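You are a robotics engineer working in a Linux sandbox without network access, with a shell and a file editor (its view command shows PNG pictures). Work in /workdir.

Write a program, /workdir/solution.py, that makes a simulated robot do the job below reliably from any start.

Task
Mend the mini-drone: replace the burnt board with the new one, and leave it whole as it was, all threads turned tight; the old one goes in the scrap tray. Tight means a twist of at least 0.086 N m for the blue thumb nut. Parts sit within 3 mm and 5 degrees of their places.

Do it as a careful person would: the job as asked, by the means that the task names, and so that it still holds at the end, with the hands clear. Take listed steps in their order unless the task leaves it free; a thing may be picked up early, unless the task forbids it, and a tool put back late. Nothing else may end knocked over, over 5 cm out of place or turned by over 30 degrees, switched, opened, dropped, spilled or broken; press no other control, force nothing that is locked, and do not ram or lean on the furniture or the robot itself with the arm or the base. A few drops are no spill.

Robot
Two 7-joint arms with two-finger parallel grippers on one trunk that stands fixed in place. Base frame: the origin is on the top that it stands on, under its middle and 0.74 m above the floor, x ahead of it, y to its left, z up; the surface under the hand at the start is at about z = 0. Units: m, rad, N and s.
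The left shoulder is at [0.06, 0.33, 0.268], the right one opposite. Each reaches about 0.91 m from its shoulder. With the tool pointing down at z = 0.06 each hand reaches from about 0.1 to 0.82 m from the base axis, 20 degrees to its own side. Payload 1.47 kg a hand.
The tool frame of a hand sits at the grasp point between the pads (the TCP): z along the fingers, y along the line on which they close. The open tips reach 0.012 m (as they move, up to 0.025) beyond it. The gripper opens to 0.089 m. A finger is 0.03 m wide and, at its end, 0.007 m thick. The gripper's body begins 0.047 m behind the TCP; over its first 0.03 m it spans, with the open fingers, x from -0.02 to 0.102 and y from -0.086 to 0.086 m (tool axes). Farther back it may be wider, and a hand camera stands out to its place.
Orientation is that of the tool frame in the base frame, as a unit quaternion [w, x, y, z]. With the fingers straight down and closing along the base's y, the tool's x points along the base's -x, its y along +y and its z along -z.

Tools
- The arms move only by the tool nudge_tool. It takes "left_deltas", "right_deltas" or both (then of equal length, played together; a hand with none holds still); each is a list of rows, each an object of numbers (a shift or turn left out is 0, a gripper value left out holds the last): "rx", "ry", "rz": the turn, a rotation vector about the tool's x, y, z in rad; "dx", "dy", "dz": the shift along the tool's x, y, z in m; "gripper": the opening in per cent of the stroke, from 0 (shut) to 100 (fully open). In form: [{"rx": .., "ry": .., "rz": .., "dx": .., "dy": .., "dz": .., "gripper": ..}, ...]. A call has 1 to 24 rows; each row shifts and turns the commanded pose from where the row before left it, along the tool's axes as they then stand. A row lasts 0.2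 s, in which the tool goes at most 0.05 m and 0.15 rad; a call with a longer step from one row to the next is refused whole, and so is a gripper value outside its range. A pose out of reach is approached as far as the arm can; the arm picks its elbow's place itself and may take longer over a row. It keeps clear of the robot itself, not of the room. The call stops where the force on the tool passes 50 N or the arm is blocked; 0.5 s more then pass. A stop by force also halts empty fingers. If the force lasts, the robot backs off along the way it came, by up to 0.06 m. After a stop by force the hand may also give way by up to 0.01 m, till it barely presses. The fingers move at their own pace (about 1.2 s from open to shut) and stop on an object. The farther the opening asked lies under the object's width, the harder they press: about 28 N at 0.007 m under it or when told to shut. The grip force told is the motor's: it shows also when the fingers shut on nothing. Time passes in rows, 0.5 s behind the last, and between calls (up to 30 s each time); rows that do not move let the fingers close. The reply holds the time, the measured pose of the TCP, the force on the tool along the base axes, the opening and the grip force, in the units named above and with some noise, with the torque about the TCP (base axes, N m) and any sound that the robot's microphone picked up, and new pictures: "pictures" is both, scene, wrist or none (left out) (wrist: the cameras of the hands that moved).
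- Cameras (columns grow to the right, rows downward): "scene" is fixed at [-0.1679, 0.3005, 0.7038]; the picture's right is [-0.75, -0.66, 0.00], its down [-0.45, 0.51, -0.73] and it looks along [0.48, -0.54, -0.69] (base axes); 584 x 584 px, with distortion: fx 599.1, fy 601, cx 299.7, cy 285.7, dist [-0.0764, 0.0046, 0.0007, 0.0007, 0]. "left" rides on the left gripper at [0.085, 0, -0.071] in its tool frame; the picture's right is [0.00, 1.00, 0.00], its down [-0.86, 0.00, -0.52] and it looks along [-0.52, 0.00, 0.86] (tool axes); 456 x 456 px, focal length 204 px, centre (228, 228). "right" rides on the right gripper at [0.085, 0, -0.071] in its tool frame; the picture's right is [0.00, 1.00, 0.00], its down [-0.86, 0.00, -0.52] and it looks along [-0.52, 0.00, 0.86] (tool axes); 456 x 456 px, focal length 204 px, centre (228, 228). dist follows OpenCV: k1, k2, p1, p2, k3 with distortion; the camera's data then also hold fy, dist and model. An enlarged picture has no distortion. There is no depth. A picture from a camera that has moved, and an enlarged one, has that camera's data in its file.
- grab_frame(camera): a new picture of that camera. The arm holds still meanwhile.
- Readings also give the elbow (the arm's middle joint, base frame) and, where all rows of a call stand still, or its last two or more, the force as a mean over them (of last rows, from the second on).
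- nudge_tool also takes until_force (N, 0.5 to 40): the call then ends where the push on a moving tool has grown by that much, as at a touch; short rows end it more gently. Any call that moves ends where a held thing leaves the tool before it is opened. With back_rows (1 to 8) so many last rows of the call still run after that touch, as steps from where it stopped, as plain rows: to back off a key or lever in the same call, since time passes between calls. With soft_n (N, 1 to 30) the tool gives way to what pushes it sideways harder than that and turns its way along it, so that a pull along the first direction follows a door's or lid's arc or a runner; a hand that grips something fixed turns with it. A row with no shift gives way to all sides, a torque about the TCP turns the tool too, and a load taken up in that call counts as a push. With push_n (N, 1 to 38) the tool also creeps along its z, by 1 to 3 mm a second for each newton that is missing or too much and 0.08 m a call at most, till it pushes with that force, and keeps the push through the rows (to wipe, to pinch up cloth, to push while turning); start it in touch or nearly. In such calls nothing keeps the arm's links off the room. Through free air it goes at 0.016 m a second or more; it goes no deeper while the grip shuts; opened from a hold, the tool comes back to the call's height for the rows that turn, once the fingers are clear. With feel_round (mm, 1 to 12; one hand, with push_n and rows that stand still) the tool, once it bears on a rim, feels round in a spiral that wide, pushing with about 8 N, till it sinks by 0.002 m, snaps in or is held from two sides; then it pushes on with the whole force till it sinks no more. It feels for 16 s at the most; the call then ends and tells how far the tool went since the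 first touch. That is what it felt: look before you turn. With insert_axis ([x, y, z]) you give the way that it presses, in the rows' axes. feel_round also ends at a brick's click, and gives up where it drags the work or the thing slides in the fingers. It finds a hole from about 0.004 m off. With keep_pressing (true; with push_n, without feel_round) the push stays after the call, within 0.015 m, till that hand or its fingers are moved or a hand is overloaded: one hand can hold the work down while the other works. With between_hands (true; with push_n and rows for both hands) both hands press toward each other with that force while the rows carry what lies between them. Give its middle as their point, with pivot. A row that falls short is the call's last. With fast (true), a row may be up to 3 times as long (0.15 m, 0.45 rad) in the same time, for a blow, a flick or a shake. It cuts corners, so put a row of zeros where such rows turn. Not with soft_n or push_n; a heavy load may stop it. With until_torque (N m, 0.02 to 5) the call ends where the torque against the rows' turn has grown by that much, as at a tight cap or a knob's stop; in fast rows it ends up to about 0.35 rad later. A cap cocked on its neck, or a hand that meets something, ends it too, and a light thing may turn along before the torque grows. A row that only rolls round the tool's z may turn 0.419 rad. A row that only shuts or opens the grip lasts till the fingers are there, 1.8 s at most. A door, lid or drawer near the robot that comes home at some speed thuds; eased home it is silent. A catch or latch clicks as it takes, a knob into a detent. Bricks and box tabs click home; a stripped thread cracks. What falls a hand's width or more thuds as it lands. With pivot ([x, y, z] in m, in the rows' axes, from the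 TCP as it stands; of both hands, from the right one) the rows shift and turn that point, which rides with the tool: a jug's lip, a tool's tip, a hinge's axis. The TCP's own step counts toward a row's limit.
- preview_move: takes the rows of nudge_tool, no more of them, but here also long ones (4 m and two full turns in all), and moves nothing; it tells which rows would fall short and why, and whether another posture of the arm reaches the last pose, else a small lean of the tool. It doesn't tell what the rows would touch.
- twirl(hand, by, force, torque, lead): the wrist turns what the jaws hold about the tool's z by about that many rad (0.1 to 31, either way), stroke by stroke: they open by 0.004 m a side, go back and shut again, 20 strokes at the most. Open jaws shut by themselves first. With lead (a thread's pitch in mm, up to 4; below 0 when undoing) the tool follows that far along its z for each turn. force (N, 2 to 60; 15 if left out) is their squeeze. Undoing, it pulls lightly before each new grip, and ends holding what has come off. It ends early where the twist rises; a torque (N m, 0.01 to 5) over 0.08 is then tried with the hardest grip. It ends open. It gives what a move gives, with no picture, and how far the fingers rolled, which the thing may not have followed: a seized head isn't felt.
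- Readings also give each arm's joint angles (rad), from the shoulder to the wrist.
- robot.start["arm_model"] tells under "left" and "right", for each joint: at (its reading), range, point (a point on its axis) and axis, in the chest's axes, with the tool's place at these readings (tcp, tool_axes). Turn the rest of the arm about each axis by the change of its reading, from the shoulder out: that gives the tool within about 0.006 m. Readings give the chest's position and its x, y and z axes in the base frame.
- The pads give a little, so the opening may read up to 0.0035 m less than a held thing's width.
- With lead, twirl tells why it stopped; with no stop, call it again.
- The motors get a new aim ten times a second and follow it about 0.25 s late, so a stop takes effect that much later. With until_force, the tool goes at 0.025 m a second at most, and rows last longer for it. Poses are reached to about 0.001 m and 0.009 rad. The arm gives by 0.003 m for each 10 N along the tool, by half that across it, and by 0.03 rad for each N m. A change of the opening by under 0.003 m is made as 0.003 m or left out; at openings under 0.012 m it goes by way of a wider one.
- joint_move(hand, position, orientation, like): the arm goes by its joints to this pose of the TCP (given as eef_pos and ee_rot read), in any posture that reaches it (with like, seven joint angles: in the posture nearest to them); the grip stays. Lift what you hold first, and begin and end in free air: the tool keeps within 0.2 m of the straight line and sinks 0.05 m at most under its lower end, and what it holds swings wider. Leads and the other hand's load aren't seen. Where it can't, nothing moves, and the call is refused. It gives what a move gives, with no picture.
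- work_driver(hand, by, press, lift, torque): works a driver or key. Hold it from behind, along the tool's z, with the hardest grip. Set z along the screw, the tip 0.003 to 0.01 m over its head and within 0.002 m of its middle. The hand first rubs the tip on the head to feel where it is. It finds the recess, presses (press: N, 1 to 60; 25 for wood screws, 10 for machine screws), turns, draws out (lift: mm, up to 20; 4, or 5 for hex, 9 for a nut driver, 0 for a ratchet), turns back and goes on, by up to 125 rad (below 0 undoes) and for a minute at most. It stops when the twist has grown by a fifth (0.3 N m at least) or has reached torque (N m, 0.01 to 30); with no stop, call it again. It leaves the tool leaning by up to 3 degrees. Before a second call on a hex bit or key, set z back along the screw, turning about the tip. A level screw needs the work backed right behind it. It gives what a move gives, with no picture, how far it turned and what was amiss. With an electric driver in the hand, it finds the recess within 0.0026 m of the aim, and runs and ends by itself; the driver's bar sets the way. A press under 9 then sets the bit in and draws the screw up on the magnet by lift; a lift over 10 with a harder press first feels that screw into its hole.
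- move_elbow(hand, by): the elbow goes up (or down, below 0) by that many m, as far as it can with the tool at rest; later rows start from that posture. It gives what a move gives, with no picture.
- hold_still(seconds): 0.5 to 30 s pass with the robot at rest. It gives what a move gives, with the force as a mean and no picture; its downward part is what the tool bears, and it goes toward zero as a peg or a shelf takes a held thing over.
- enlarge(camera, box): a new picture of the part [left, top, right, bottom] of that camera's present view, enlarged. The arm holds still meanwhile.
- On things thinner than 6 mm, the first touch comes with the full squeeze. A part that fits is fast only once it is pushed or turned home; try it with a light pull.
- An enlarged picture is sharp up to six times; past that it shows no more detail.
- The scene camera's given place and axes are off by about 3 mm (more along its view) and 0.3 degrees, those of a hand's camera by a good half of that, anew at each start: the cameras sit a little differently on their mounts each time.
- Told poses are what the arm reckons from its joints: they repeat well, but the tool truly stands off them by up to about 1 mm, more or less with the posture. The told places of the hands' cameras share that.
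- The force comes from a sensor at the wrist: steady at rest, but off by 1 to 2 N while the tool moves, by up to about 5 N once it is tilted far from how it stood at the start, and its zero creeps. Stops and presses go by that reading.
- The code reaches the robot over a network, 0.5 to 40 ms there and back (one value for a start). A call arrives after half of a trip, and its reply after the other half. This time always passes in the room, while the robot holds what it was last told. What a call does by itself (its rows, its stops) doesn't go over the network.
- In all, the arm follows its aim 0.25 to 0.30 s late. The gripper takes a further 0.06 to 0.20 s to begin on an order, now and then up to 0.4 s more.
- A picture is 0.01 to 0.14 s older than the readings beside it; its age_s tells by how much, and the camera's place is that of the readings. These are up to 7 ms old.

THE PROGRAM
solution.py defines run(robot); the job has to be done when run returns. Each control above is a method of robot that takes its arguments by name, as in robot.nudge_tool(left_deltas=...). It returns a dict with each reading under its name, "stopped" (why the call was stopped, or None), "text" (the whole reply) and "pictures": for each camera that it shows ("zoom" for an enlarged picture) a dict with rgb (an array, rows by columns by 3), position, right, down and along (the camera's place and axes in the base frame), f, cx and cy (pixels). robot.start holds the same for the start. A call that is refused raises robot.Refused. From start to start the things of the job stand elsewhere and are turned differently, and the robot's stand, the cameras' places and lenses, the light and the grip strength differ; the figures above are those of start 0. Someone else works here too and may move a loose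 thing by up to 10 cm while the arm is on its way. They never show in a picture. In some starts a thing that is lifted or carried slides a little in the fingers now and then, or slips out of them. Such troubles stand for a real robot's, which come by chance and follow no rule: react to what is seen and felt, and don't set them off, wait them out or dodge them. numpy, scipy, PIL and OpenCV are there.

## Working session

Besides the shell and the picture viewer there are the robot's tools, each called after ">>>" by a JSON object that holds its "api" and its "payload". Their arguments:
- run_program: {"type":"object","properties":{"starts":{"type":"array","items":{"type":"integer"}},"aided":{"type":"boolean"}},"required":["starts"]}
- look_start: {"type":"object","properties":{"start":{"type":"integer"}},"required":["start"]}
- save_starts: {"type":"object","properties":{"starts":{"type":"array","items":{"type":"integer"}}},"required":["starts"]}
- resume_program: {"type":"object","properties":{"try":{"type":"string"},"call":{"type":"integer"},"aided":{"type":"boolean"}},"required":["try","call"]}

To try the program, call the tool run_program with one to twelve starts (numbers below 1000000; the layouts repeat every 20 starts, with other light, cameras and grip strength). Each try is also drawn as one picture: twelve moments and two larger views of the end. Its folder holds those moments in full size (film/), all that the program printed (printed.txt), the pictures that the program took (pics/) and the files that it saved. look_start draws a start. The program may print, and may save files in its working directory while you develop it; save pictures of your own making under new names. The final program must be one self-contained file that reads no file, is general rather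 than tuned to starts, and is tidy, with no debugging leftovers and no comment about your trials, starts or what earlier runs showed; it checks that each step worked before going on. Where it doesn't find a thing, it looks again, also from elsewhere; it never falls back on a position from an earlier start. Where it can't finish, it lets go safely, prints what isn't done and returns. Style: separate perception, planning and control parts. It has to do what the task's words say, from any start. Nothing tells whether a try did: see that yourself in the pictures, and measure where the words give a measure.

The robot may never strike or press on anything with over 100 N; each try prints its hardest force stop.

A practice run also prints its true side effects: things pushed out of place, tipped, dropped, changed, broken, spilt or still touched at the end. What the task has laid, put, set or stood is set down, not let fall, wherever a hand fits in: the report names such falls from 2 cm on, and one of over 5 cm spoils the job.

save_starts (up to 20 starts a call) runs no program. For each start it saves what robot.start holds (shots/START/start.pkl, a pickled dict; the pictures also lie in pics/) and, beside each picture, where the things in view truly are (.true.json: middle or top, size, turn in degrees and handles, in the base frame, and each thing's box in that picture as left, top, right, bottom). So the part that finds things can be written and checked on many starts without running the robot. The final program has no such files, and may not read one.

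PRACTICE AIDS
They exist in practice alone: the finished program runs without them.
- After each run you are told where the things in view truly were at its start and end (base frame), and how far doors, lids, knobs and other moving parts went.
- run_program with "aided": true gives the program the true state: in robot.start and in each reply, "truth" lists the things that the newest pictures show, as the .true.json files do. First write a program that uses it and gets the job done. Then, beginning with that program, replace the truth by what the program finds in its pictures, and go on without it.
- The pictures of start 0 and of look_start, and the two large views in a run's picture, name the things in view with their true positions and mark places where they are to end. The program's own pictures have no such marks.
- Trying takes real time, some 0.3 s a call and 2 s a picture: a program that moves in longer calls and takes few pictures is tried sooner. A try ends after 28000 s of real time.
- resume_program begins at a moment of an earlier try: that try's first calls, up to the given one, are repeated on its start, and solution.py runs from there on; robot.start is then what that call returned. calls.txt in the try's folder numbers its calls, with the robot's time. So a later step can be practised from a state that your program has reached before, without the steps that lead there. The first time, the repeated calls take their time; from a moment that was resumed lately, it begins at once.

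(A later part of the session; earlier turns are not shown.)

```bash
cd /workdir && cat src/30_table.py
```

```text
# ======================================================================================
# Perception: the table from above
# ======================================================================================

class Grid:
    """Square cells on a level plane; columns run along the base's x and rows along its y."""

    def __init__(self, x0, x1, y0, y1, grain):
        self.corner, self.grain = np.array([x0, y0]), grain
        self.x, self.y = np.meshgrid(np.arange(x0, x1, grain), np.arange(y0, y1, grain))

    def place(self, cell):
        return self.corner + np.asarray(cell) * self.grain

    def read(self, layer, points):
        cells = np.round((np.asarray(points)[..., :2] - self.corner) / self.grain).astype(int)
        return layer[cells[..., 1].clip(0, layer.shape[0] - 1), cells[..., 0].clip(0, layer.shape[1] - 1)]

    def near(self, point, radius):
        return np.hypot(self.x - point[0], self.y - point[1]) < radius

    def under(self, frame, half_x, half_y):
        along, dx, dy = heading(yaw_of(frame)), self.x - frame[0, 3], self.y - frame[1, 3]
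        return (np.abs(dx * along[0] + dy * along[1]) < half_x) & (np.abs(dy * along[0] - dx * along[1]) < half_y)

    def brush(self, width):
        return cv2.getStructuringElement(cv2.MORPH_ELLIPSE, (2 * round(width / self.grain / 2) + 1,) * 2)

    def depth_in(self, mask):
        return cv2.distanceTransform(mask.astype(np.uint8), cv2.DIST_L2, 5) * self.grain

    def flatten(self, view, z):
        """The picture laid onto the plane at height z, and the cells that it shows."""
        pixels = view.project(np.stack([self.x, self.y, np.full_like(self.x, z)], -1)).astype(np.float32)
        shrink = self.grain / view.grain_at(np.array([self.x.mean(), self.y.mean(), z]))
        rgb = cv2.GaussianBlur(view.rgb, (0, 0), 0.4 * shrink) if shrink > 1.5 else view.rgb
        rgb = cv2.remap(rgb, pixels[..., 0], pixels[..., 1], cv2.INTER_LINEAR, borderMode=cv2.BORDER_REPLICATE)
        return rgb, view.shows(pixels)


TABLE = Grid(0.0, 0.58, -0.50, 0.28, 1.5 * MM)


def patch(point, half, grain=0.6 * MM):
    return Grid(point[0] - half, point[0] + half, point[1] - half, point[1] + half, grain)


def coloured(rgb, name):
    red, green, blue = np.moveaxis(rgb + 3, -1, 0)
    if name == "teal":
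        return (green > 1.7 * red) & (blue > 0.75 * green) & (blue < 1.3 * green) & (green > 30)
    if name == "blue":
        glaring = (blue > 235) & (blue > 1.3 * red) & (blue > 1.05 * green)
        return (blue > 1.45 * green) & (blue > 2 * red) & (blue > 45) | glaring
    if name == "red":
        return (red > 1.9 * green) & (blue < 1.25 * green) & (red > 40)
    if name == "pink":
        return (red > 1.25 * green) & (red < 2.1 * green) & (blue > 1.03 * green) & (green > 45)
    return (red > 1.5 * green) & (green > 1.25 * blue) & (red > 28)         # scorched brown


def blobs(grid, view, z, colour, least, most, gaps=0.005):
    """Patches of that colour and area on the plane z, as level poses with x along their length."""
    rgb, shown = grid.flatten(view, z)
    mask = (coloured(cv2.GaussianBlur(rgb, (0, 0), 0.7), colour) & shown).astype(np.uint8)
    mask = cv2.morphologyEx(mask, cv2.MORPH_CLOSE, grid.brush(gaps))
    found = []
    for outline in cv2.findContours(mask, cv2.RETR_EXTERNAL, cv2.CHAIN_APPROX_NONE)[0]:
        area = (cv2.contourArea(cv2.convexHull(outline)) + len(outline) / 2) * grid.grain ** 2
        if least < area < most:
            middle, (wide, high), angle = cv2.minAreaRect(outline)
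            score = 1 - abs(np.log(area / np.sqrt(least * most))) / np.log(most / least)
            found.append((score, level([*grid.place(middle), z], np.radians(angle + 90 * (high > wide)))))
    return sorted(found, key=lambda item: -item[0])


def peaks(grid, z, scores, yaws, count, apart):
    """The best of the scores, no nearer to each other than apart, as (score, level pose)."""
    found = []
    for _ in range(count):
        row, column = np.unravel_index(np.argmax(scores), scores.shape)
        place = grid.place((column, row))
        found.append((scores[row, column], level([*place, z], yaws[row, column])))
        scores = np.where(grid.near(place, apart), -1, scores)
    return found


def busy_spots(grid, view, z, size, where, count):
    """Places of that size on the plane z that are full of detail amid plain surroundings, whatever their colour."""
    rgb, shown = grid.flatten(view, z)
    light = np.log(rgb.mean(-1) + 15)
    detail = np.abs(cv2.GaussianBlur(light, (0, 0), 0.7) - cv2.GaussianBlur(light, (0, 0), 2.5))
    spot, whole = (grid.brush(times * size).astype(np.float32) for times in (1.1, 2.2))
    ring = whole - np.pad(spot, (len(whole) - len(spot)) // 2)
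    inside, around = (cv2.filter2D(detail, -1, mask / mask.sum()) for mask in (spot, ring))
    scores = np.where(shown & where, (inside - around) / (inside + around + 0.05), -1)
    return peaks(grid, z, scores, np.zeros(scores.shape), count, 0.7 * size)


def likenesses(grid, view, z, model, where, step, count, full_turn=2 * np.pi):
    """The places on the plane z that look most like the model's painting, with their scores."""
    rgb, shown = grid.flatten(view, z)
    best, best_yaw = np.full(shown.shape, -1.0), np.zeros(shown.shape)
    for yaw in np.arange(0, full_turn - 1e-6, step):
        painting, mask = model.picture(yaw, grid.grain)
        mean = (painting * mask[..., None]).sum((0, 1)) / mask.sum()
        pattern = (painting - mean) * mask[..., None]
        agree = sum(cv2.filter2D(rgb[..., c], -1, pattern[..., c]) for c in range(3))
        spread = cv2.filter2D((rgb ** 2).sum(-1), -1, mask) - (cv2.filter2D(rgb, -1, mask) ** 2).sum(-1) / mask.sum()
        score = agree / np.sqrt((pattern ** 2).sum() * (np.maximum(spread, 0) + 150 * mask.sum()))
        best_yaw[score > best] = yaw
        best = np.maximum(best, score)
    return peaks(grid, z, np.where(shown & where, best, -1), best_yaw, count, 0.6 * model.size[0])


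def sightings(grid, view, model, z, where=True):
    """Where a part that stands at height z may be, best first, as (score, pose)."""
    coarse = grid.grain > 1 * MM
    if model is CANOPY:
        found = blobs(grid, view, z + 0.01, "teal", 0.0022, 0.0075)
    elif model is NUT:
        found = blobs(grid, view, z + 0.007, "blue", 0.00009, 0.0006, gaps=0.003)
    elif model is DRONE:
        found = likenesses(grid, view, z + 0.028, model, where, np.radians(7.5), 2, np.pi)
    elif model in BOARD_FACES:
        found = likenesses(grid, view, z + 0.007, model, where, np.radians(15 if coarse else 10), 4 if coarse else 2)
        if coarse:
            found += busy_spots(grid, view, z + 0.005, model.size[0], where, 6)
    else:
        found = likenesses(grid, view, z, model, where, np.radians(6), 1)
    where = np.broadcast_to(where, grid.x.shape)
    return [(score, level([*frame[:2, 3], z], yaw_of(frame))) for score, frame in found
            if score > 0.3 and grid.read(where, frame[:2, 3])]


def leaning_boards(view, face, centre):
    """The likeliest poses of a board that leans on something near that place."""
    found = []
    for lean, toward in itertools.product((0.35, 0.7), np.arange(8) * np.pi / 4):
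        slope = pose(centre, turn(lean * heading(toward)))
        found += [(score, slope @ frame) for score, frame in sightings(patch((0, 0), 0.05), view.seen_from(slope), face, 0.0)]
    yield from (frame for _, frame in sorted(found, key=lambda item: -item[0])[:4])


def agreed(per_view, gap=0.02):
    """Sightings of several views merged; those that several views share come first."""
    merged = []
    for score, frame in sorted(sum(per_view, []), key=lambda item: -item[0]):
        same = [item for item in merged if flat_gap(item[1][:2, 3], frame[:2, 3]) < gap]
        if same:
            same[0][0] += score
        else:
            merged.append([score, frame])
    return sorted(merged, key=lambda item: -item[0])


def regions_with(mask, seeds):
    """The connected regions of the mask that hold any of the seed cells."""
    labels = cv2.connectedComponents(mask.astype(np.uint8))[1]
    return mask & np.isin(labels, labels[seeds & mask])


def bare_table(views, drone):
    """The cells that show plain table in every view that has them; blank paper farther off is left out."""
    seen, taken = np.zeros((2,) + TABLE.x.shape, bool)
    for view in views:
        rgb, shown = TABLE.flatten(view, 0.0)
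        rgb = cv2.GaussianBlur(rgb, (0, 0), 0.8) + 5
        light = rgb.mean(-1)
        tint = rgb / light[..., None]
        middle = shown & (TABLE.x < 0.4)
        if middle.sum() < 1000:
            continue
        stained = np.abs(tint - np.median(tint[middle], axis=0)).max(-1) > 0.11
        dark = light < 0.45 * np.median(light[middle])
        marked = np.abs(light / cv2.GaussianBlur(light, (0, 0), 2.5) - 1) > 0.055
        seen |= shown
        taken |= shown & (stained | dark | marked)
    taken = cv2.morphologyEx(taken.astype(np.uint8), cv2.MORPH_CLOSE, TABLE.brush(0.02))
    count, labels, stats, _ = cv2.connectedComponentsWithStats(taken)
    specks = stats[:, cv2.CC_STAT_AREA] * TABLE.grain ** 2 < 3e-5
    plain = (seen & ((taken == 0) | specks[labels])).astype(np.uint8)
    plain[[0, -1]] = plain[:, [0, -1]] = 0
    return regions_with(cv2.morphologyEx(plain, cv2.MORPH_OPEN, TABLE.brush(0.02)) > 0, TABLE.x < drone[0, 3] + 0.1)


def scorched(view, board):
    """Whether a board has brown burn marks."""
    grid = patch(board[:2, 3], 0.02, 0.3 * MM)
    rgb, shown = grid.flatten(view, board[2, 3] + 0.007)
    brown = coloured(cv2.GaussianBlur(rgb, (0, 0), 1.0), "brown") & shown & grid.under(board, 0.013, 0.015)
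    return cv2.morphologyEx(brown.astype(np.uint8), cv2.MORPH_OPEN, grid.brush(1.2 * MM)).sum() * grid.grain ** 2 > 2e-5


def on_plane(view, frame, z):
    """The pose moved along the line of sight to the height z."""
    sight = view.eye - frame[:3, 3]
    return shifted(frame, sight * (z - frame[2, 3]) / sight[2])


def fit_in_depth(views, model, start, slack):
    """Fit a part whose height and tilt are open, from starts along the first camera's line of sight."""
    tilts = [(0, 0)] + [(0.2 * x, 0.2 * y) for x, y in rectangle(-1, 1, -1, 1) if slack is FREE]
    best = start, 0.0
    for (about_x, about_y), rise in itertools.product(tilts, (0, 0.006, -0.006)):
        guess = on_plane(views[0], start, start[2, 3] + rise) @ pose(axes=turn([about_x, about_y, 0]))
        best = max(best, fit(views, model, guess, slack), key=lambda item: item[1])
        if not 0.12 < best[1] < 0.72:
            break
    frame, share = best
    return (frame, share) if tilt_of(frame) > 0.05 else (level(frame[:3, 3], yaw_of(frame)), share)


def fit_loose_nut(views, start, grounds):
    """Fit a nut that may stand, be upside down, lean or lie on its side, at one of the heights in grounds."""
    def worth(found):
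        frame, share = found
        underside = carry(frame, half)[2] - (NUT.size[2] if abs(frame[2, 2]) > 0.9 else NUT.size[0]) / 2
        return share + 0.015 * frame[2, 2] - 25 * min(np.abs(grounds - underside).min(), 0.004)

    half = NUT.size * [0, 0, 0.5]
    stances = [([0, 0, 0], LYING), ([np.pi, 0, 0], LYING)]
    stances += [(lean * heading(k * np.pi / 4), FREE) for lean in (np.pi / 4, np.pi / 2) for k in range(8)]
    return max((fit(views, NUT, start @ pose(half, turn(lean)) @ pose(-half), slack) for lean, slack in stances), key=worth)


def face_seen(views, part, frame):
    return max(part.faces, key=lambda face: support(views, face, frame))


def is_that_part(views, part, face, frame):
    """Whether what was fitted as that face shows that face, and is the board that was sought, if it is a board."""
    return face_seen(views, part, frame) is face and (face is not BOARD or part.burnt == scorched(views[0], frame))


def recognise(views, part, guess, slack, grounds=None):
    """The part's pose in close pictures of the place where it was guessed to be, or None.

    A part that lies loose may be at any of the heights in grounds.
    """
    planes = [guess[2, 3]]
    for z in () if grounds is None else grounds:
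        planes += [z] * int(np.abs(np.subtract(planes, z)).min() > 0.006)
    best = None, 0.55
    for model, z in itertools.product(part.faces, planes if views else ()):
        centre = on_plane(views[0], guess, z)[:3, 3]
        reach = 0.02 if model is NUT and grounds is None else 0.035 + 0.6 * model.size[0]
        seen = agreed([sightings(patch(centre, reach), view, model, z) for view in views[:2]], gap=0.003)
        starts = [start for _, start in sorted(seen, key=lambda item: flat_gap(item[1][:2, 3], centre) - 0.1 * item[0])]
        leaning = leaning_boards(views[0], model, centre) if model in BOARD_FACES and grounds is not None else ()
        for start in itertools.chain(starts, [level(centre, yaw_of(guess))], leaning):
            if model is CANOPY:
                start = start if np.cos(yaw_of(start) - yaw_of(guess)) > 0 else start @ HALF_TURN
                start = fit(views[:1], CANOPY_SHELL, start, AT_HEIGHT, reach=6 * MM)[0]
            if model is NUT and grounds is not None:
                frame, share = fit_loose_nut(views, start, grounds)
            else:
                frame, share = fit_in_depth(views, model, fit(views[:1], model, start, AT_HEIGHT)[0], slack)
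            if share > best[1] and is_that_part(views, part, model, frame):
                best = frame, share
                break
        if best[1] > 0.7:
            break
    return best[0]


def mount_from(views, frames, z):
    """The true place of a part at height z, and the shift of the camera, from where views at several yaws saw it."""
    yaws = [turn([0, 0, yaw_of(view.told)]) for view in views]
    terms = np.vstack([np.c_[np.eye(2), -yaw[:2, :2]] for yaw in yaws])
    x, y, across, along = np.linalg.lstsq(terms, np.ravel([frame[:2, 3] for frame in frames]), rcond=None)[0]
    up = z - np.mean([frame[2, 3] for frame in frames])
    return np.array([x, y, z]), np.r_[views[0].told[:3, :3].T @ yaws[0] @ [across, along, up], 0, 0, 0]
```

```bash
cd /workdir && cat src/40_plan.py
```

```text
# ======================================================================================
# Planning
# ======================================================================================

MAST = np.array([0.0, 0.0])
LEFT_SHOULDER = np.array([0.06, 0.33])
RIGHT_SHOULDER = np.array([0.06, -0.33])
OPEN_AIR = np.array([0.32, 0.0])        # well clear of all three
CRUISE = 0.135            # height of the TCP at which hand and load pass over the work
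REACH = 0.69              # from the shoulder, with the fingers pointing down
STROKE = 0.089
ROW_KEYS = ("dx", "dy", "dz", "rx", "ry", "rz")
FINGER_HALF_WIDTH, FINGER_THICKNESS = 0.015, 0.007
STEADYING_GAP, STEADYING_LEAN = 0.04, 0.65      # of the right hand while it holds the drone down
MOST_PITCH = 1.1          # with the camera up, before the wrist comes too near the table
WRIST_SWEEP = 2.6         # to either side, in screwing strokes
CAMERA_BACK = box([0.102], (-0.03, 0.03), (-0.08, -0.047))
CAMERA_SWEEP = disc(0, 0, 0.11)
HAND_BODY = np.vstack([box(np.linspace(-0.02, 0.035, 3), np.linspace(-0.075, 0.075, 7), [-0.047]),
                       box(np.linspace(0.055, 0.102, 3), np.linspace(-0.03, 0.03, 3), [-0.047]),
                       *[np.c_[disc(0, 0, 0.05, 8), np.full(8, z)] for z in (-0.08, -0.13, -0.18, -0.23)]])
WRIST_CAP = box((-0.05, 0, 0.05), (-0.05, 0, 0.05), [-0.09])


def tip_reach(opening):
    """How far the fingertips reach beyond the TCP."""
    return np.interp(opening, [0, 0.016, 0.034, 0.045, 0.06, 0.089], [0.0243, 0.0251, 0.0246, 0.0235, 0.0209, 0.0123])


def easy_yaw(place):
    """The yaw of the tool at which the wrist's last joint stands in the middle of its range."""
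    return np.pi + np.arctan2(place[1] - LEFT_SHOULDER[1], place[0] - LEFT_SHOULDER[0])


def wrist_angle(frame):
    return wrap(tool_yaw(frame) - easy_yaw(frame[:3, 3]))


def rows_along(poses, stride=0.03, swing=0.145):
    """The rows that take the tool through the poses without winding the wrist past its ends."""
    rows = []
    for start, end in zip(poses, poses[1:]):
        yaws = [easy_yaw(frame[:3, 3]) + wrist_angle(frame) for frame in (start, end)]
        leans = [turn([0, 0, -yaw]) @ frame[:3, :3] for yaw, frame in zip(yaws, (start, end))]
        lean, way = turn_vector(leans[0].T @ leans[1]), end[:3, 3] - start[:3, 3]
        count = int(max(np.linalg.norm(way) / stride, (abs(yaws[1] - yaws[0]) + np.linalg.norm(lean)) / swing)) + 1
        steps = [pose(start[:3, 3] + s * way, turn([0, 0, np.interp(s, [0, 1], yaws)]) @ leans[0] @ turn(s * lean))
                 for s in np.linspace(0, 1, count + 1)]
        for step in (inverse(a) @ b for a, b in zip(steps, steps[1:])):
            rows.append(dict(zip(ROW_KEYS, map(float, (*step[:3, 3], *turn_vector(step))))))
    return rows


def headroom(places, heights):
    """The height of the TCP at which the hand is free to turn at each of the places, among things that high."""
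    return np.maximum(CRUISE, TABLE.read(heights, places[:, None, :2] + CAMERA_SWEEP).max(1) - 0.035)


def route(start, goal, heights):
    """Poses from start to goal: up, across where the hand is free to turn, and down."""
    def way_out(frame):
        above = raised(frame, max(0.0, cruise - frame[2, 3]))
        clear = above.copy()
        for column in (MAST, RIGHT_SHOULDER):
            clear[:2, 3] = column + (clear[:2, 3] - column) * max(1.0, 0.19 / flat_gap(clear[:2, 3], column))
        return [frame, above, clear]

    cruise = headroom(np.linspace(start[:3, 3], goal[:3, 3], 20), heights).max()
    turning = np.linalg.norm(turn_vector(inverse(start) @ goal))
    if flat_gap(start[:2, 3], goal[:2, 3]) < 0.07 and turning < 0.35:
        top = max(start[2, 3], goal[2, 3])
        poses = [start, raised(start, top - start[2, 3]), raised(goal, top - goal[2, 3]), goal]
    else:
        poses = way_out(start) + way_out(goal)[::-1]
    return [start] + [a for a, b in zip(poses[1:], poses) if not np.allclose(a, b, atol=1e-3) and a is not goal] + [goal]


class Layout:
    """What a survey shows of the table: the tray, the pad, bare cells, and how high the rest may stand."""

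    def __init__(self, views, drone):
        self.tray = self.pad = None
        self.renew(views)
        self.bare = bare_table(views, drone)
        known = TABLE.under(drone, 0.115, 0.115)
        for frame, half in ((self.pad, 0.057), (self.tray, 0.065)):
            if frame is not None:
                known |= TABLE.under(frame, half, half)
        bulky = cv2.morphologyEx((~self.bare & ~known).astype(np.uint8), cv2.MORPH_OPEN, TABLE.brush(0.065)) > 0
        far_edge = (TABLE.x > TABLE.x.max() - 0.01) & (np.abs(TABLE.y - drone[1, 3]) < 0.1)
        leaflet = np.cumsum(regions_with(bulky, far_edge) & (TABLE.x > drone[0, 3]), axis=1) > 0
        self.bare &= ~leaflet
        self.depth = TABLE.depth_in(bulky | leaflet)
        rise = np.minimum(0.03 + LEAFLET_SLOPE * TABLE.grain * np.cumsum(leaflet, axis=1), LEAFLET_HEIGHT)
        self.leaflet = cv2.dilate(leaflet * rise, np.ones((round(0.09 / TABLE.grain), 1), np.uint8))
        unknown = np.clip(0.035 + 1.3 * self.depth, np.where(leaflet & (TABLE.y < 0.1), 0, 0.09), LEAFLET_HEIGHT)
        self.bulk = np.maximum(self.leaflet, (bulky | leaflet) * unknown)
        self.furnish(drone, [])

    def renew(self, views):
        trays = agreed([blobs(TABLE, view, 0.012, "red", 0.006, 0.02) for view in views])
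        pads = agreed([blobs(TABLE, view, PAD_HEIGHT, "pink", 0.004, 0.011) for view in views])
        self.tray = trays[0][1] if trays else self.tray
        self.pad = pads[0][1] if pads else self.pad

    def furnish(self, drone, parts):
        """Work out the heights, and the room on the bare table, with the drone and these parts in their places."""
        blocks = [(TABLE.near(duct, DUCT_RADIUS + 0.003), DUCT_HEIGHT) for duct in carry(drone, DUCTS)]
        blocks.append((TABLE.under(drone, 0.046, 0.024), PLATE_Z))
        blocks += [(TABLE.near(stud, 0.005), PLATE_Z + STUD_HEIGHT) for stud in carry(drone, STUDS)]
        for part in parts:
            size = np.full(3, part.width) if part.toppled else part.model.size
            blocks.append((TABLE.under(level(part.middle, yaw_of(part.pose)), *size[:2] / 2), part.middle[2] + size[2] / 2))
        if self.pad is not None:
            blocks.append((TABLE.under(self.pad, 0.045, 0.045), PAD_HEIGHT))
        if self.tray is not None:
            whole = TABLE.under(self.tray, 0.053, 0.053)
            blocks += [(whole, TRAY_FLOOR), (whole & ~TABLE.under(self.tray, 0.044, 0.044), TRAY.size[2])]
        self.things = np.max([cells * height for cells, height in blocks], axis=0)
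        self.heights = np.maximum(self.things, self.bulk)
        self.free = self.bare & ~TABLE.near(drone[:2, 3], 0.11) & (TABLE.depth_in(self.things == 0) > 0.008)
        return self

    def grounds_near(self, point, radius):
        """The heights of what a thing may lie on there."""
        return np.unique(np.r_[0.0, self.things[TABLE.near(point, radius)]].round(3))

    def settled(self, frame):
        """The pose of a part that lies flat, set onto the table, the pad or the tray's floor if it is about that high."""
        grounds = self.grounds_near(frame[:2, 3], 0.01)
        drop = min(frame[2, 3] - grounds[grounds < 0.01], key=abs)
        return raised(frame, -drop) if tilt_of(frame) < 0.01 and abs(drop) < 0.004 else frame

    def crowding(self, points):
        """How deep, in metres, these points of an arm may dip into what stands around."""
        dips = np.maximum(TABLE.read(self.heights, points) + 0.01 - points[:, 2], 0)
        return float(dips.sum() / 30 + dips.max() / 6)


def wrist_underside(frame):
    """Points under the left arm's wrist, which stands off the tool's axis toward the shoulder."""
    axis = frame[:3, 2]
    offset = np.cross(axis, np.cross(heading(easy_yaw(frame[:3, 3])), axis))
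    return frame[:3, 3] - 0.247 * axis + 0.076 * offset / np.linalg.norm(offset) + WRIST_CAP


def awkwardness(frame, layout):
    """A cost for a pose of the tool: crowding, nearness to the robot's columns, an arm or a wrist near its ends."""
    body = carry(frame, HAND_BODY)
    crowding = layout.crowding(body) + 3 * layout.crowding(wrist_underside(frame))
    columns = sum(max(0.0, room - np.linalg.norm(body[:, :2] - column, axis=1).min())
                  for column, room in ((MAST, 0.1), (RIGHT_SHOULDER, 0.125)))
    wrist = abs(wrist_angle(frame))
    stretch = max(0.0, flat_gap(carry(frame, [0, 0, -0.25]), LEFT_SHOULDER) - REACH)
    return 150 * crowding + 25 * columns + 30 * stretch + 0.05 * wrist + 20 * max(0.0, wrist - 2.7)


def by_cost(options):
    """The options of these (cost, option) pairs, cheapest first, without those that would surely hit something."""
    return [option for cost, option in sorted(options, key=lambda item: item[0]) if cost < 8]


def lookouts(point, yaw, layout):
    """Pairs of tool poses whose camera looks down on the point from two sides, best first."""
    options = []
    for swing, (cost, leads) in itertools.product(np.arange(-3, 5) * np.pi / 4,
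                                                  ((0, (0.06, 0)), (0.6, (0, -0.055)), (1.2, (-0.05, -0.1)))):
        pair = [tool_pose(point + lead * heading(yaw + swing) + [0, 0, 0.11], yaw + swing) for lead in leads]
        options.append((cost + 0.15 * abs(swing) + max(awkwardness(frame, layout) for frame in pair), pair))
    return by_cost(options)


def fingertips(part):
    """Points on the ends of the fingers, from shut on the part to open around it."""
    sides = np.outer([1, -1], np.linspace(part.width / 2, part.opening / 2 + FINGER_THICKNESS, 3)).ravel()
    return box(np.linspace(-FINGER_HALF_WIDTH, FINGER_HALF_WIDTH, 7), sides, [tip_reach(part.width)])


def footing(part, grip):
    """The table's pose in the tool frame when the load stands on it; a toppled nut is tipped up as far as it can be."""
    if part.model is not NUT or grip[2, 2] < -0.8:
        return grip
    axes = (FINGERS_DOWN @ turn([0, min(np.arccos(-grip[2, 2]), MOST_PITCH), 0])).T
    middle = carry(grip, [0, 0, part.model.size[2] / 2])
    return pose(middle - axes[:, 2] * max(part.width / 2, ((middle - fingertips(part)) @ axes[:, 2]).max()), axes)


def parking_poses(part, foot, yaw, layout, near, shunned):
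    """Tool poses that stand the held part on bare table where it can be taken again, best first.

    They keep away from the (place, radius) pairs in shunned.
    """
    half_x, half_y, _ = part.model.size / 2
    retakes = [plain_grasp(part, np.eye(4), quarter) for quarter in (0, 2)]
    footprint = np.vstack([box(np.linspace(-half_x, half_x, 9), np.linspace(-half_y, half_y, 5), [0]),
                           carry(inverse(foot), fingertips(part)), carry(retakes[0], fingertips(part))])
    free = np.all([layout.free] + [~TABLE.near(*circle) for circle in shunned], axis=0)
    usable = (free & (TABLE.y > -0.4) & TABLE.near(LEFT_SHOULDER, REACH) & ~TABLE.near(LEFT_SHOULDER, 0.24)
              & ~TABLE.near(MAST, 0.14) & ~TABLE.near(RIGHT_SHOULDER, 0.18))[::7, ::7]
    spots = np.c_[TABLE.x[::7, ::7][usable], TABLE.y[::7, ::7][usable], np.zeros(usable.sum())]
    room, climbs, options = TABLE.depth_in(free), headroom(spots, layout.leaflet) - CRUISE, []
    for swing in np.arange(-5, 7) * np.pi / 6:
        stand = level([0, 0, 0], yaw + swing - tool_yaw(inverse(foot)))
        margins = TABLE.read(room, spots[:, None] + carry(stand, footprint)).min(1)
        for spot, margin, climb in itertools.compress(zip(spots, margins, climbs), margins > 0.004):
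            tool = shifted(stand @ inverse(foot), spot)
            cost = 0.1 * abs(swing) + 4 * flat_gap(spot, near) + 50 * max(0.0, 0.015 - margin) + 8 * climb
            cost += 8 * max(0.0, 0.2 - flat_gap(spot, MAST)) + 3 * max(0.0, flat_gap(spot, LEFT_SHOULDER) - 0.55)
            again = min(awkwardness(shifted(stand @ retake, spot), layout) for retake in retakes)
            options.append((cost + 3 * max(awkwardness(tool, layout), again), tool))
    return by_cost(options)


def tray_poses(tray, grip, layout):
    """Tool poses that lay the held board on the tray's floor, the fingers clear of its rim."""
    options = []
    for quarter, along, across, pitch in itertools.product(range(4), (0, 0.02, -0.02), (0, 0.01, -0.01), (0, 0.25, -0.25)):
        square = level([*tray[:2, 3], TRAY_FLOOR], yaw_of(tray) + quarter * np.pi / 2)
        tool = square @ pose([along, across, 0.017 * abs(pitch)], turn([0, pitch, 0])) @ inverse(grip)
        options.append((10 * abs(along) + 30 * abs(across) + 3 * abs(pitch) + awkwardness(tool, layout), tool))
    return by_cost(options)


def steadying_poses(drone, layout, used):
    """Poses of the right tool with both fingertips on a duct's rim, leaning away from the nuts.

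    Those on the right arm's side of the drone, and away from the poses used before, come first.
    """
    studs = carry(drone, STUDS)
    chord = np.sqrt(DUCT_RADIUS ** 2 - (STEADYING_GAP / 2 + FINGER_THICKNESS / 2) ** 2)
    options = []
    for duct, toward in itertools.product(carry(drone, DUCTS), np.radians(np.arange(-130, 41, 10))):
        axes = turn([0, 0, toward + np.pi]) @ turn([0, -STEADYING_LEAN, 0]) @ FINGERS_DOWN
        touch = np.array([*duct[:2], DUCT_HEIGHT]) + chord * heading(toward)
        tool = pose(touch - axes @ [FINGER_HALF_WIDTH, 0, tip_reach(STEADYING_GAP)], axes)
        wrist = carry(tool, [0, 0, -0.25])
        near_nuts = 0.1 - ((touch - studs) @ heading(toward)).min()
        folded = max(0.0, 0.29 - flat_gap(wrist, RIGHT_SHOULDER)) + max(0.0, RIGHT_SHOULDER[1] - 0.05 - wrist[1])
        cost = 300 * layout.crowding(carry(tool, HAND_BODY)) + 30 * near_nuts + 20 * (folded + max(0.0, touch[1] - drone[1, 3]))
        options.append((cost + sum(flat_gap(tool[:2, 3], old[:2, 3]) < 0.03 for old in used), tool))
    return by_cost(options)


def plain_grasp(part, frame, quarter=0):
    """The tool square over the part, its fingertips a little above the part's underside."""
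    return frame @ tool_pose([0, 0, part.tip_height + tip_reach(part.width)], quarter * np.pi / 2)


def mounted_grasps(part, layout):
    """Tool poses that take a part off the drone, best first."""
    tools = [plain_grasp(part, part.pose, quarter) for quarter in (part.quarters if part.model is NUT else (0, 2))]
    return by_cost([(awkwardness(tool, layout), tool) for tool in tools])


def screwing_grasp(nut, wrist):
    return plain_grasp(nut, level(nut.pose[:3, 3], easy_yaw(nut.pose[:3, 3]) + wrist))


def free_sweep(nut, other):
    """The widest range of wrist angles round a nut in which the camera passes clear of the other tool's wrist."""
    def clear(wrist):
        corners = carry(inverse(other) @ screwing_grasp(nut, wrist), CAMERA_BACK)
        corners[:, 2] = np.maximum(corners[:, 2] + 0.077, 0)
        return np.linalg.norm(corners, axis=1).min() > 0.058

    runs = [list(run) for free, run in itertools.groupby(np.linspace(-WRIST_SWEEP, WRIST_SWEEP, 53), clear) if free]
    widest = max(runs, key=len)
    return widest[0], widest[-1]


def bite(part, tool, frame):
    """How much of the part's two sides the fingers would hold."""
    half, top = part.model.size[1] / 2, part.model.size[2]
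    rim = carry(inverse(tool) @ frame, box(np.linspace(-half, half, 9), np.linspace(-half, half, 9), [top]))
    sides = [rim[(sign * rim[:, 1] > 0.6 * half) & (np.abs(rim[:, 0]) < FINGER_HALF_WIDTH)] for sign in (1, -1)]
    return min(np.clip(tip_reach(part.width) - side[:, 2], 0, top).mean() if len(side) else 0.0 for side in sides)


def off_the_ground(tool, part, layout):
    """The tool drawn back till its fingertips are clear of all that lies under them."""
    points = carry(tool, fingertips(part))
    return tool @ pose([0, 0, max(0.0, (TABLE.read(layout.things, points) + 0.0015 - points[:, 2]).max()) / tool[2, 2]])


def grasps(part, layout):
    """Tool poses that take a loose part, best first. Where there is little room it is taken off its middle."""
    frame, tip = part.pose, tip_reach(part.width)
    upright = level(frame[:3, 3], yaw_of(frame))
    tilt = turn_vector(frame[:3, :3] @ upright[:3, :3].T)
    offsets = {NUT: (0.01, -0.01), CANOPY: (0.024, -0.024)}.get(part.model, ())
    stances = [(0, pitch) for pitch in (0, 0.3, -0.3, 0.5, -0.5)] + [(along, 0) for along in offsets]
    options = []
    for quarter, follow, (along, pitch) in itertools.product(part.quarters, (1, 0.5, 0) if tilt_of(frame) else (1,), stances):
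        axes = turn(follow * tilt) @ plain_grasp(part, upright, quarter)[:3, :3] @ turn([0, pitch, 0])
        tool = off_the_ground(pose(carry(frame, [0, 0, part.tip_height]) + axes @ [along, 0, -tip], axes), part, layout)
        cost = 1.5 * (part.model is BOARD and quarter % 2) + 2 * abs(pitch) + 70 * abs(along) + 0.3 * (1 - follow)
        options.append((cost + 600 * max(0.0, 0.0055 - bite(part, tool, frame)) + awkwardness(tool, layout), tool))
    return by_cost(options)


def righting_grasps(nut, layout):
    """Tool poses that take a toppled nut by the corner of the fingers that will be lowest, best first.

    It comes up in one go if its top faces the camera; any other hold only moves it on.
    """
    top = nut.pose[:3, 2]
    on_side = top[2] > -0.7
    options = []
    for swing, along in itertools.product((0, 0.3, -0.3, np.pi) if on_side else np.arange(24) * np.pi / 12, (0.007, 0.011)):
        tool = tool_pose(nut.middle + [0, 0, tip_reach(nut.width) - 0.006], np.arctan2(-top[1], -top[0]) + swing)
        clear = off_the_ground(tool @ pose([along, 0, 0]), nut, layout)
        options.append((on_side * abs(swing) + 50 * along + 600 * (clear - tool)[2, 3] + awkwardness(clear, layout), clear))
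    return by_cost(options)


def held_as(part, tool):
    """The part's pose in the tool frame once the jaws have centred and squared it."""
    grip = inverse(tool) @ part.pose
    axis = grip[:3, np.argmax(np.abs(grip[1, :2]))]
    if part.model is NUT:
        axis = np.cross(grip[:3, 2], np.cross([0, 1, 0], grip[:3, 2]))
        side = axis / np.linalg.norm(axis)
        grip[:3, :2] = np.c_[np.cross(side, grip[:3, 2]), side]
        axis = side
    middle = carry(grip, [0, 0, part.model.size[2] / 2]) * [1, 0, 1]
    axes = turn(np.cross(axis, [0, np.sign(axis[1]), 0])) @ grip[:3, :3]
    return pose(middle - axes[:, 2] * part.model.size[2] / 2, axes)
```

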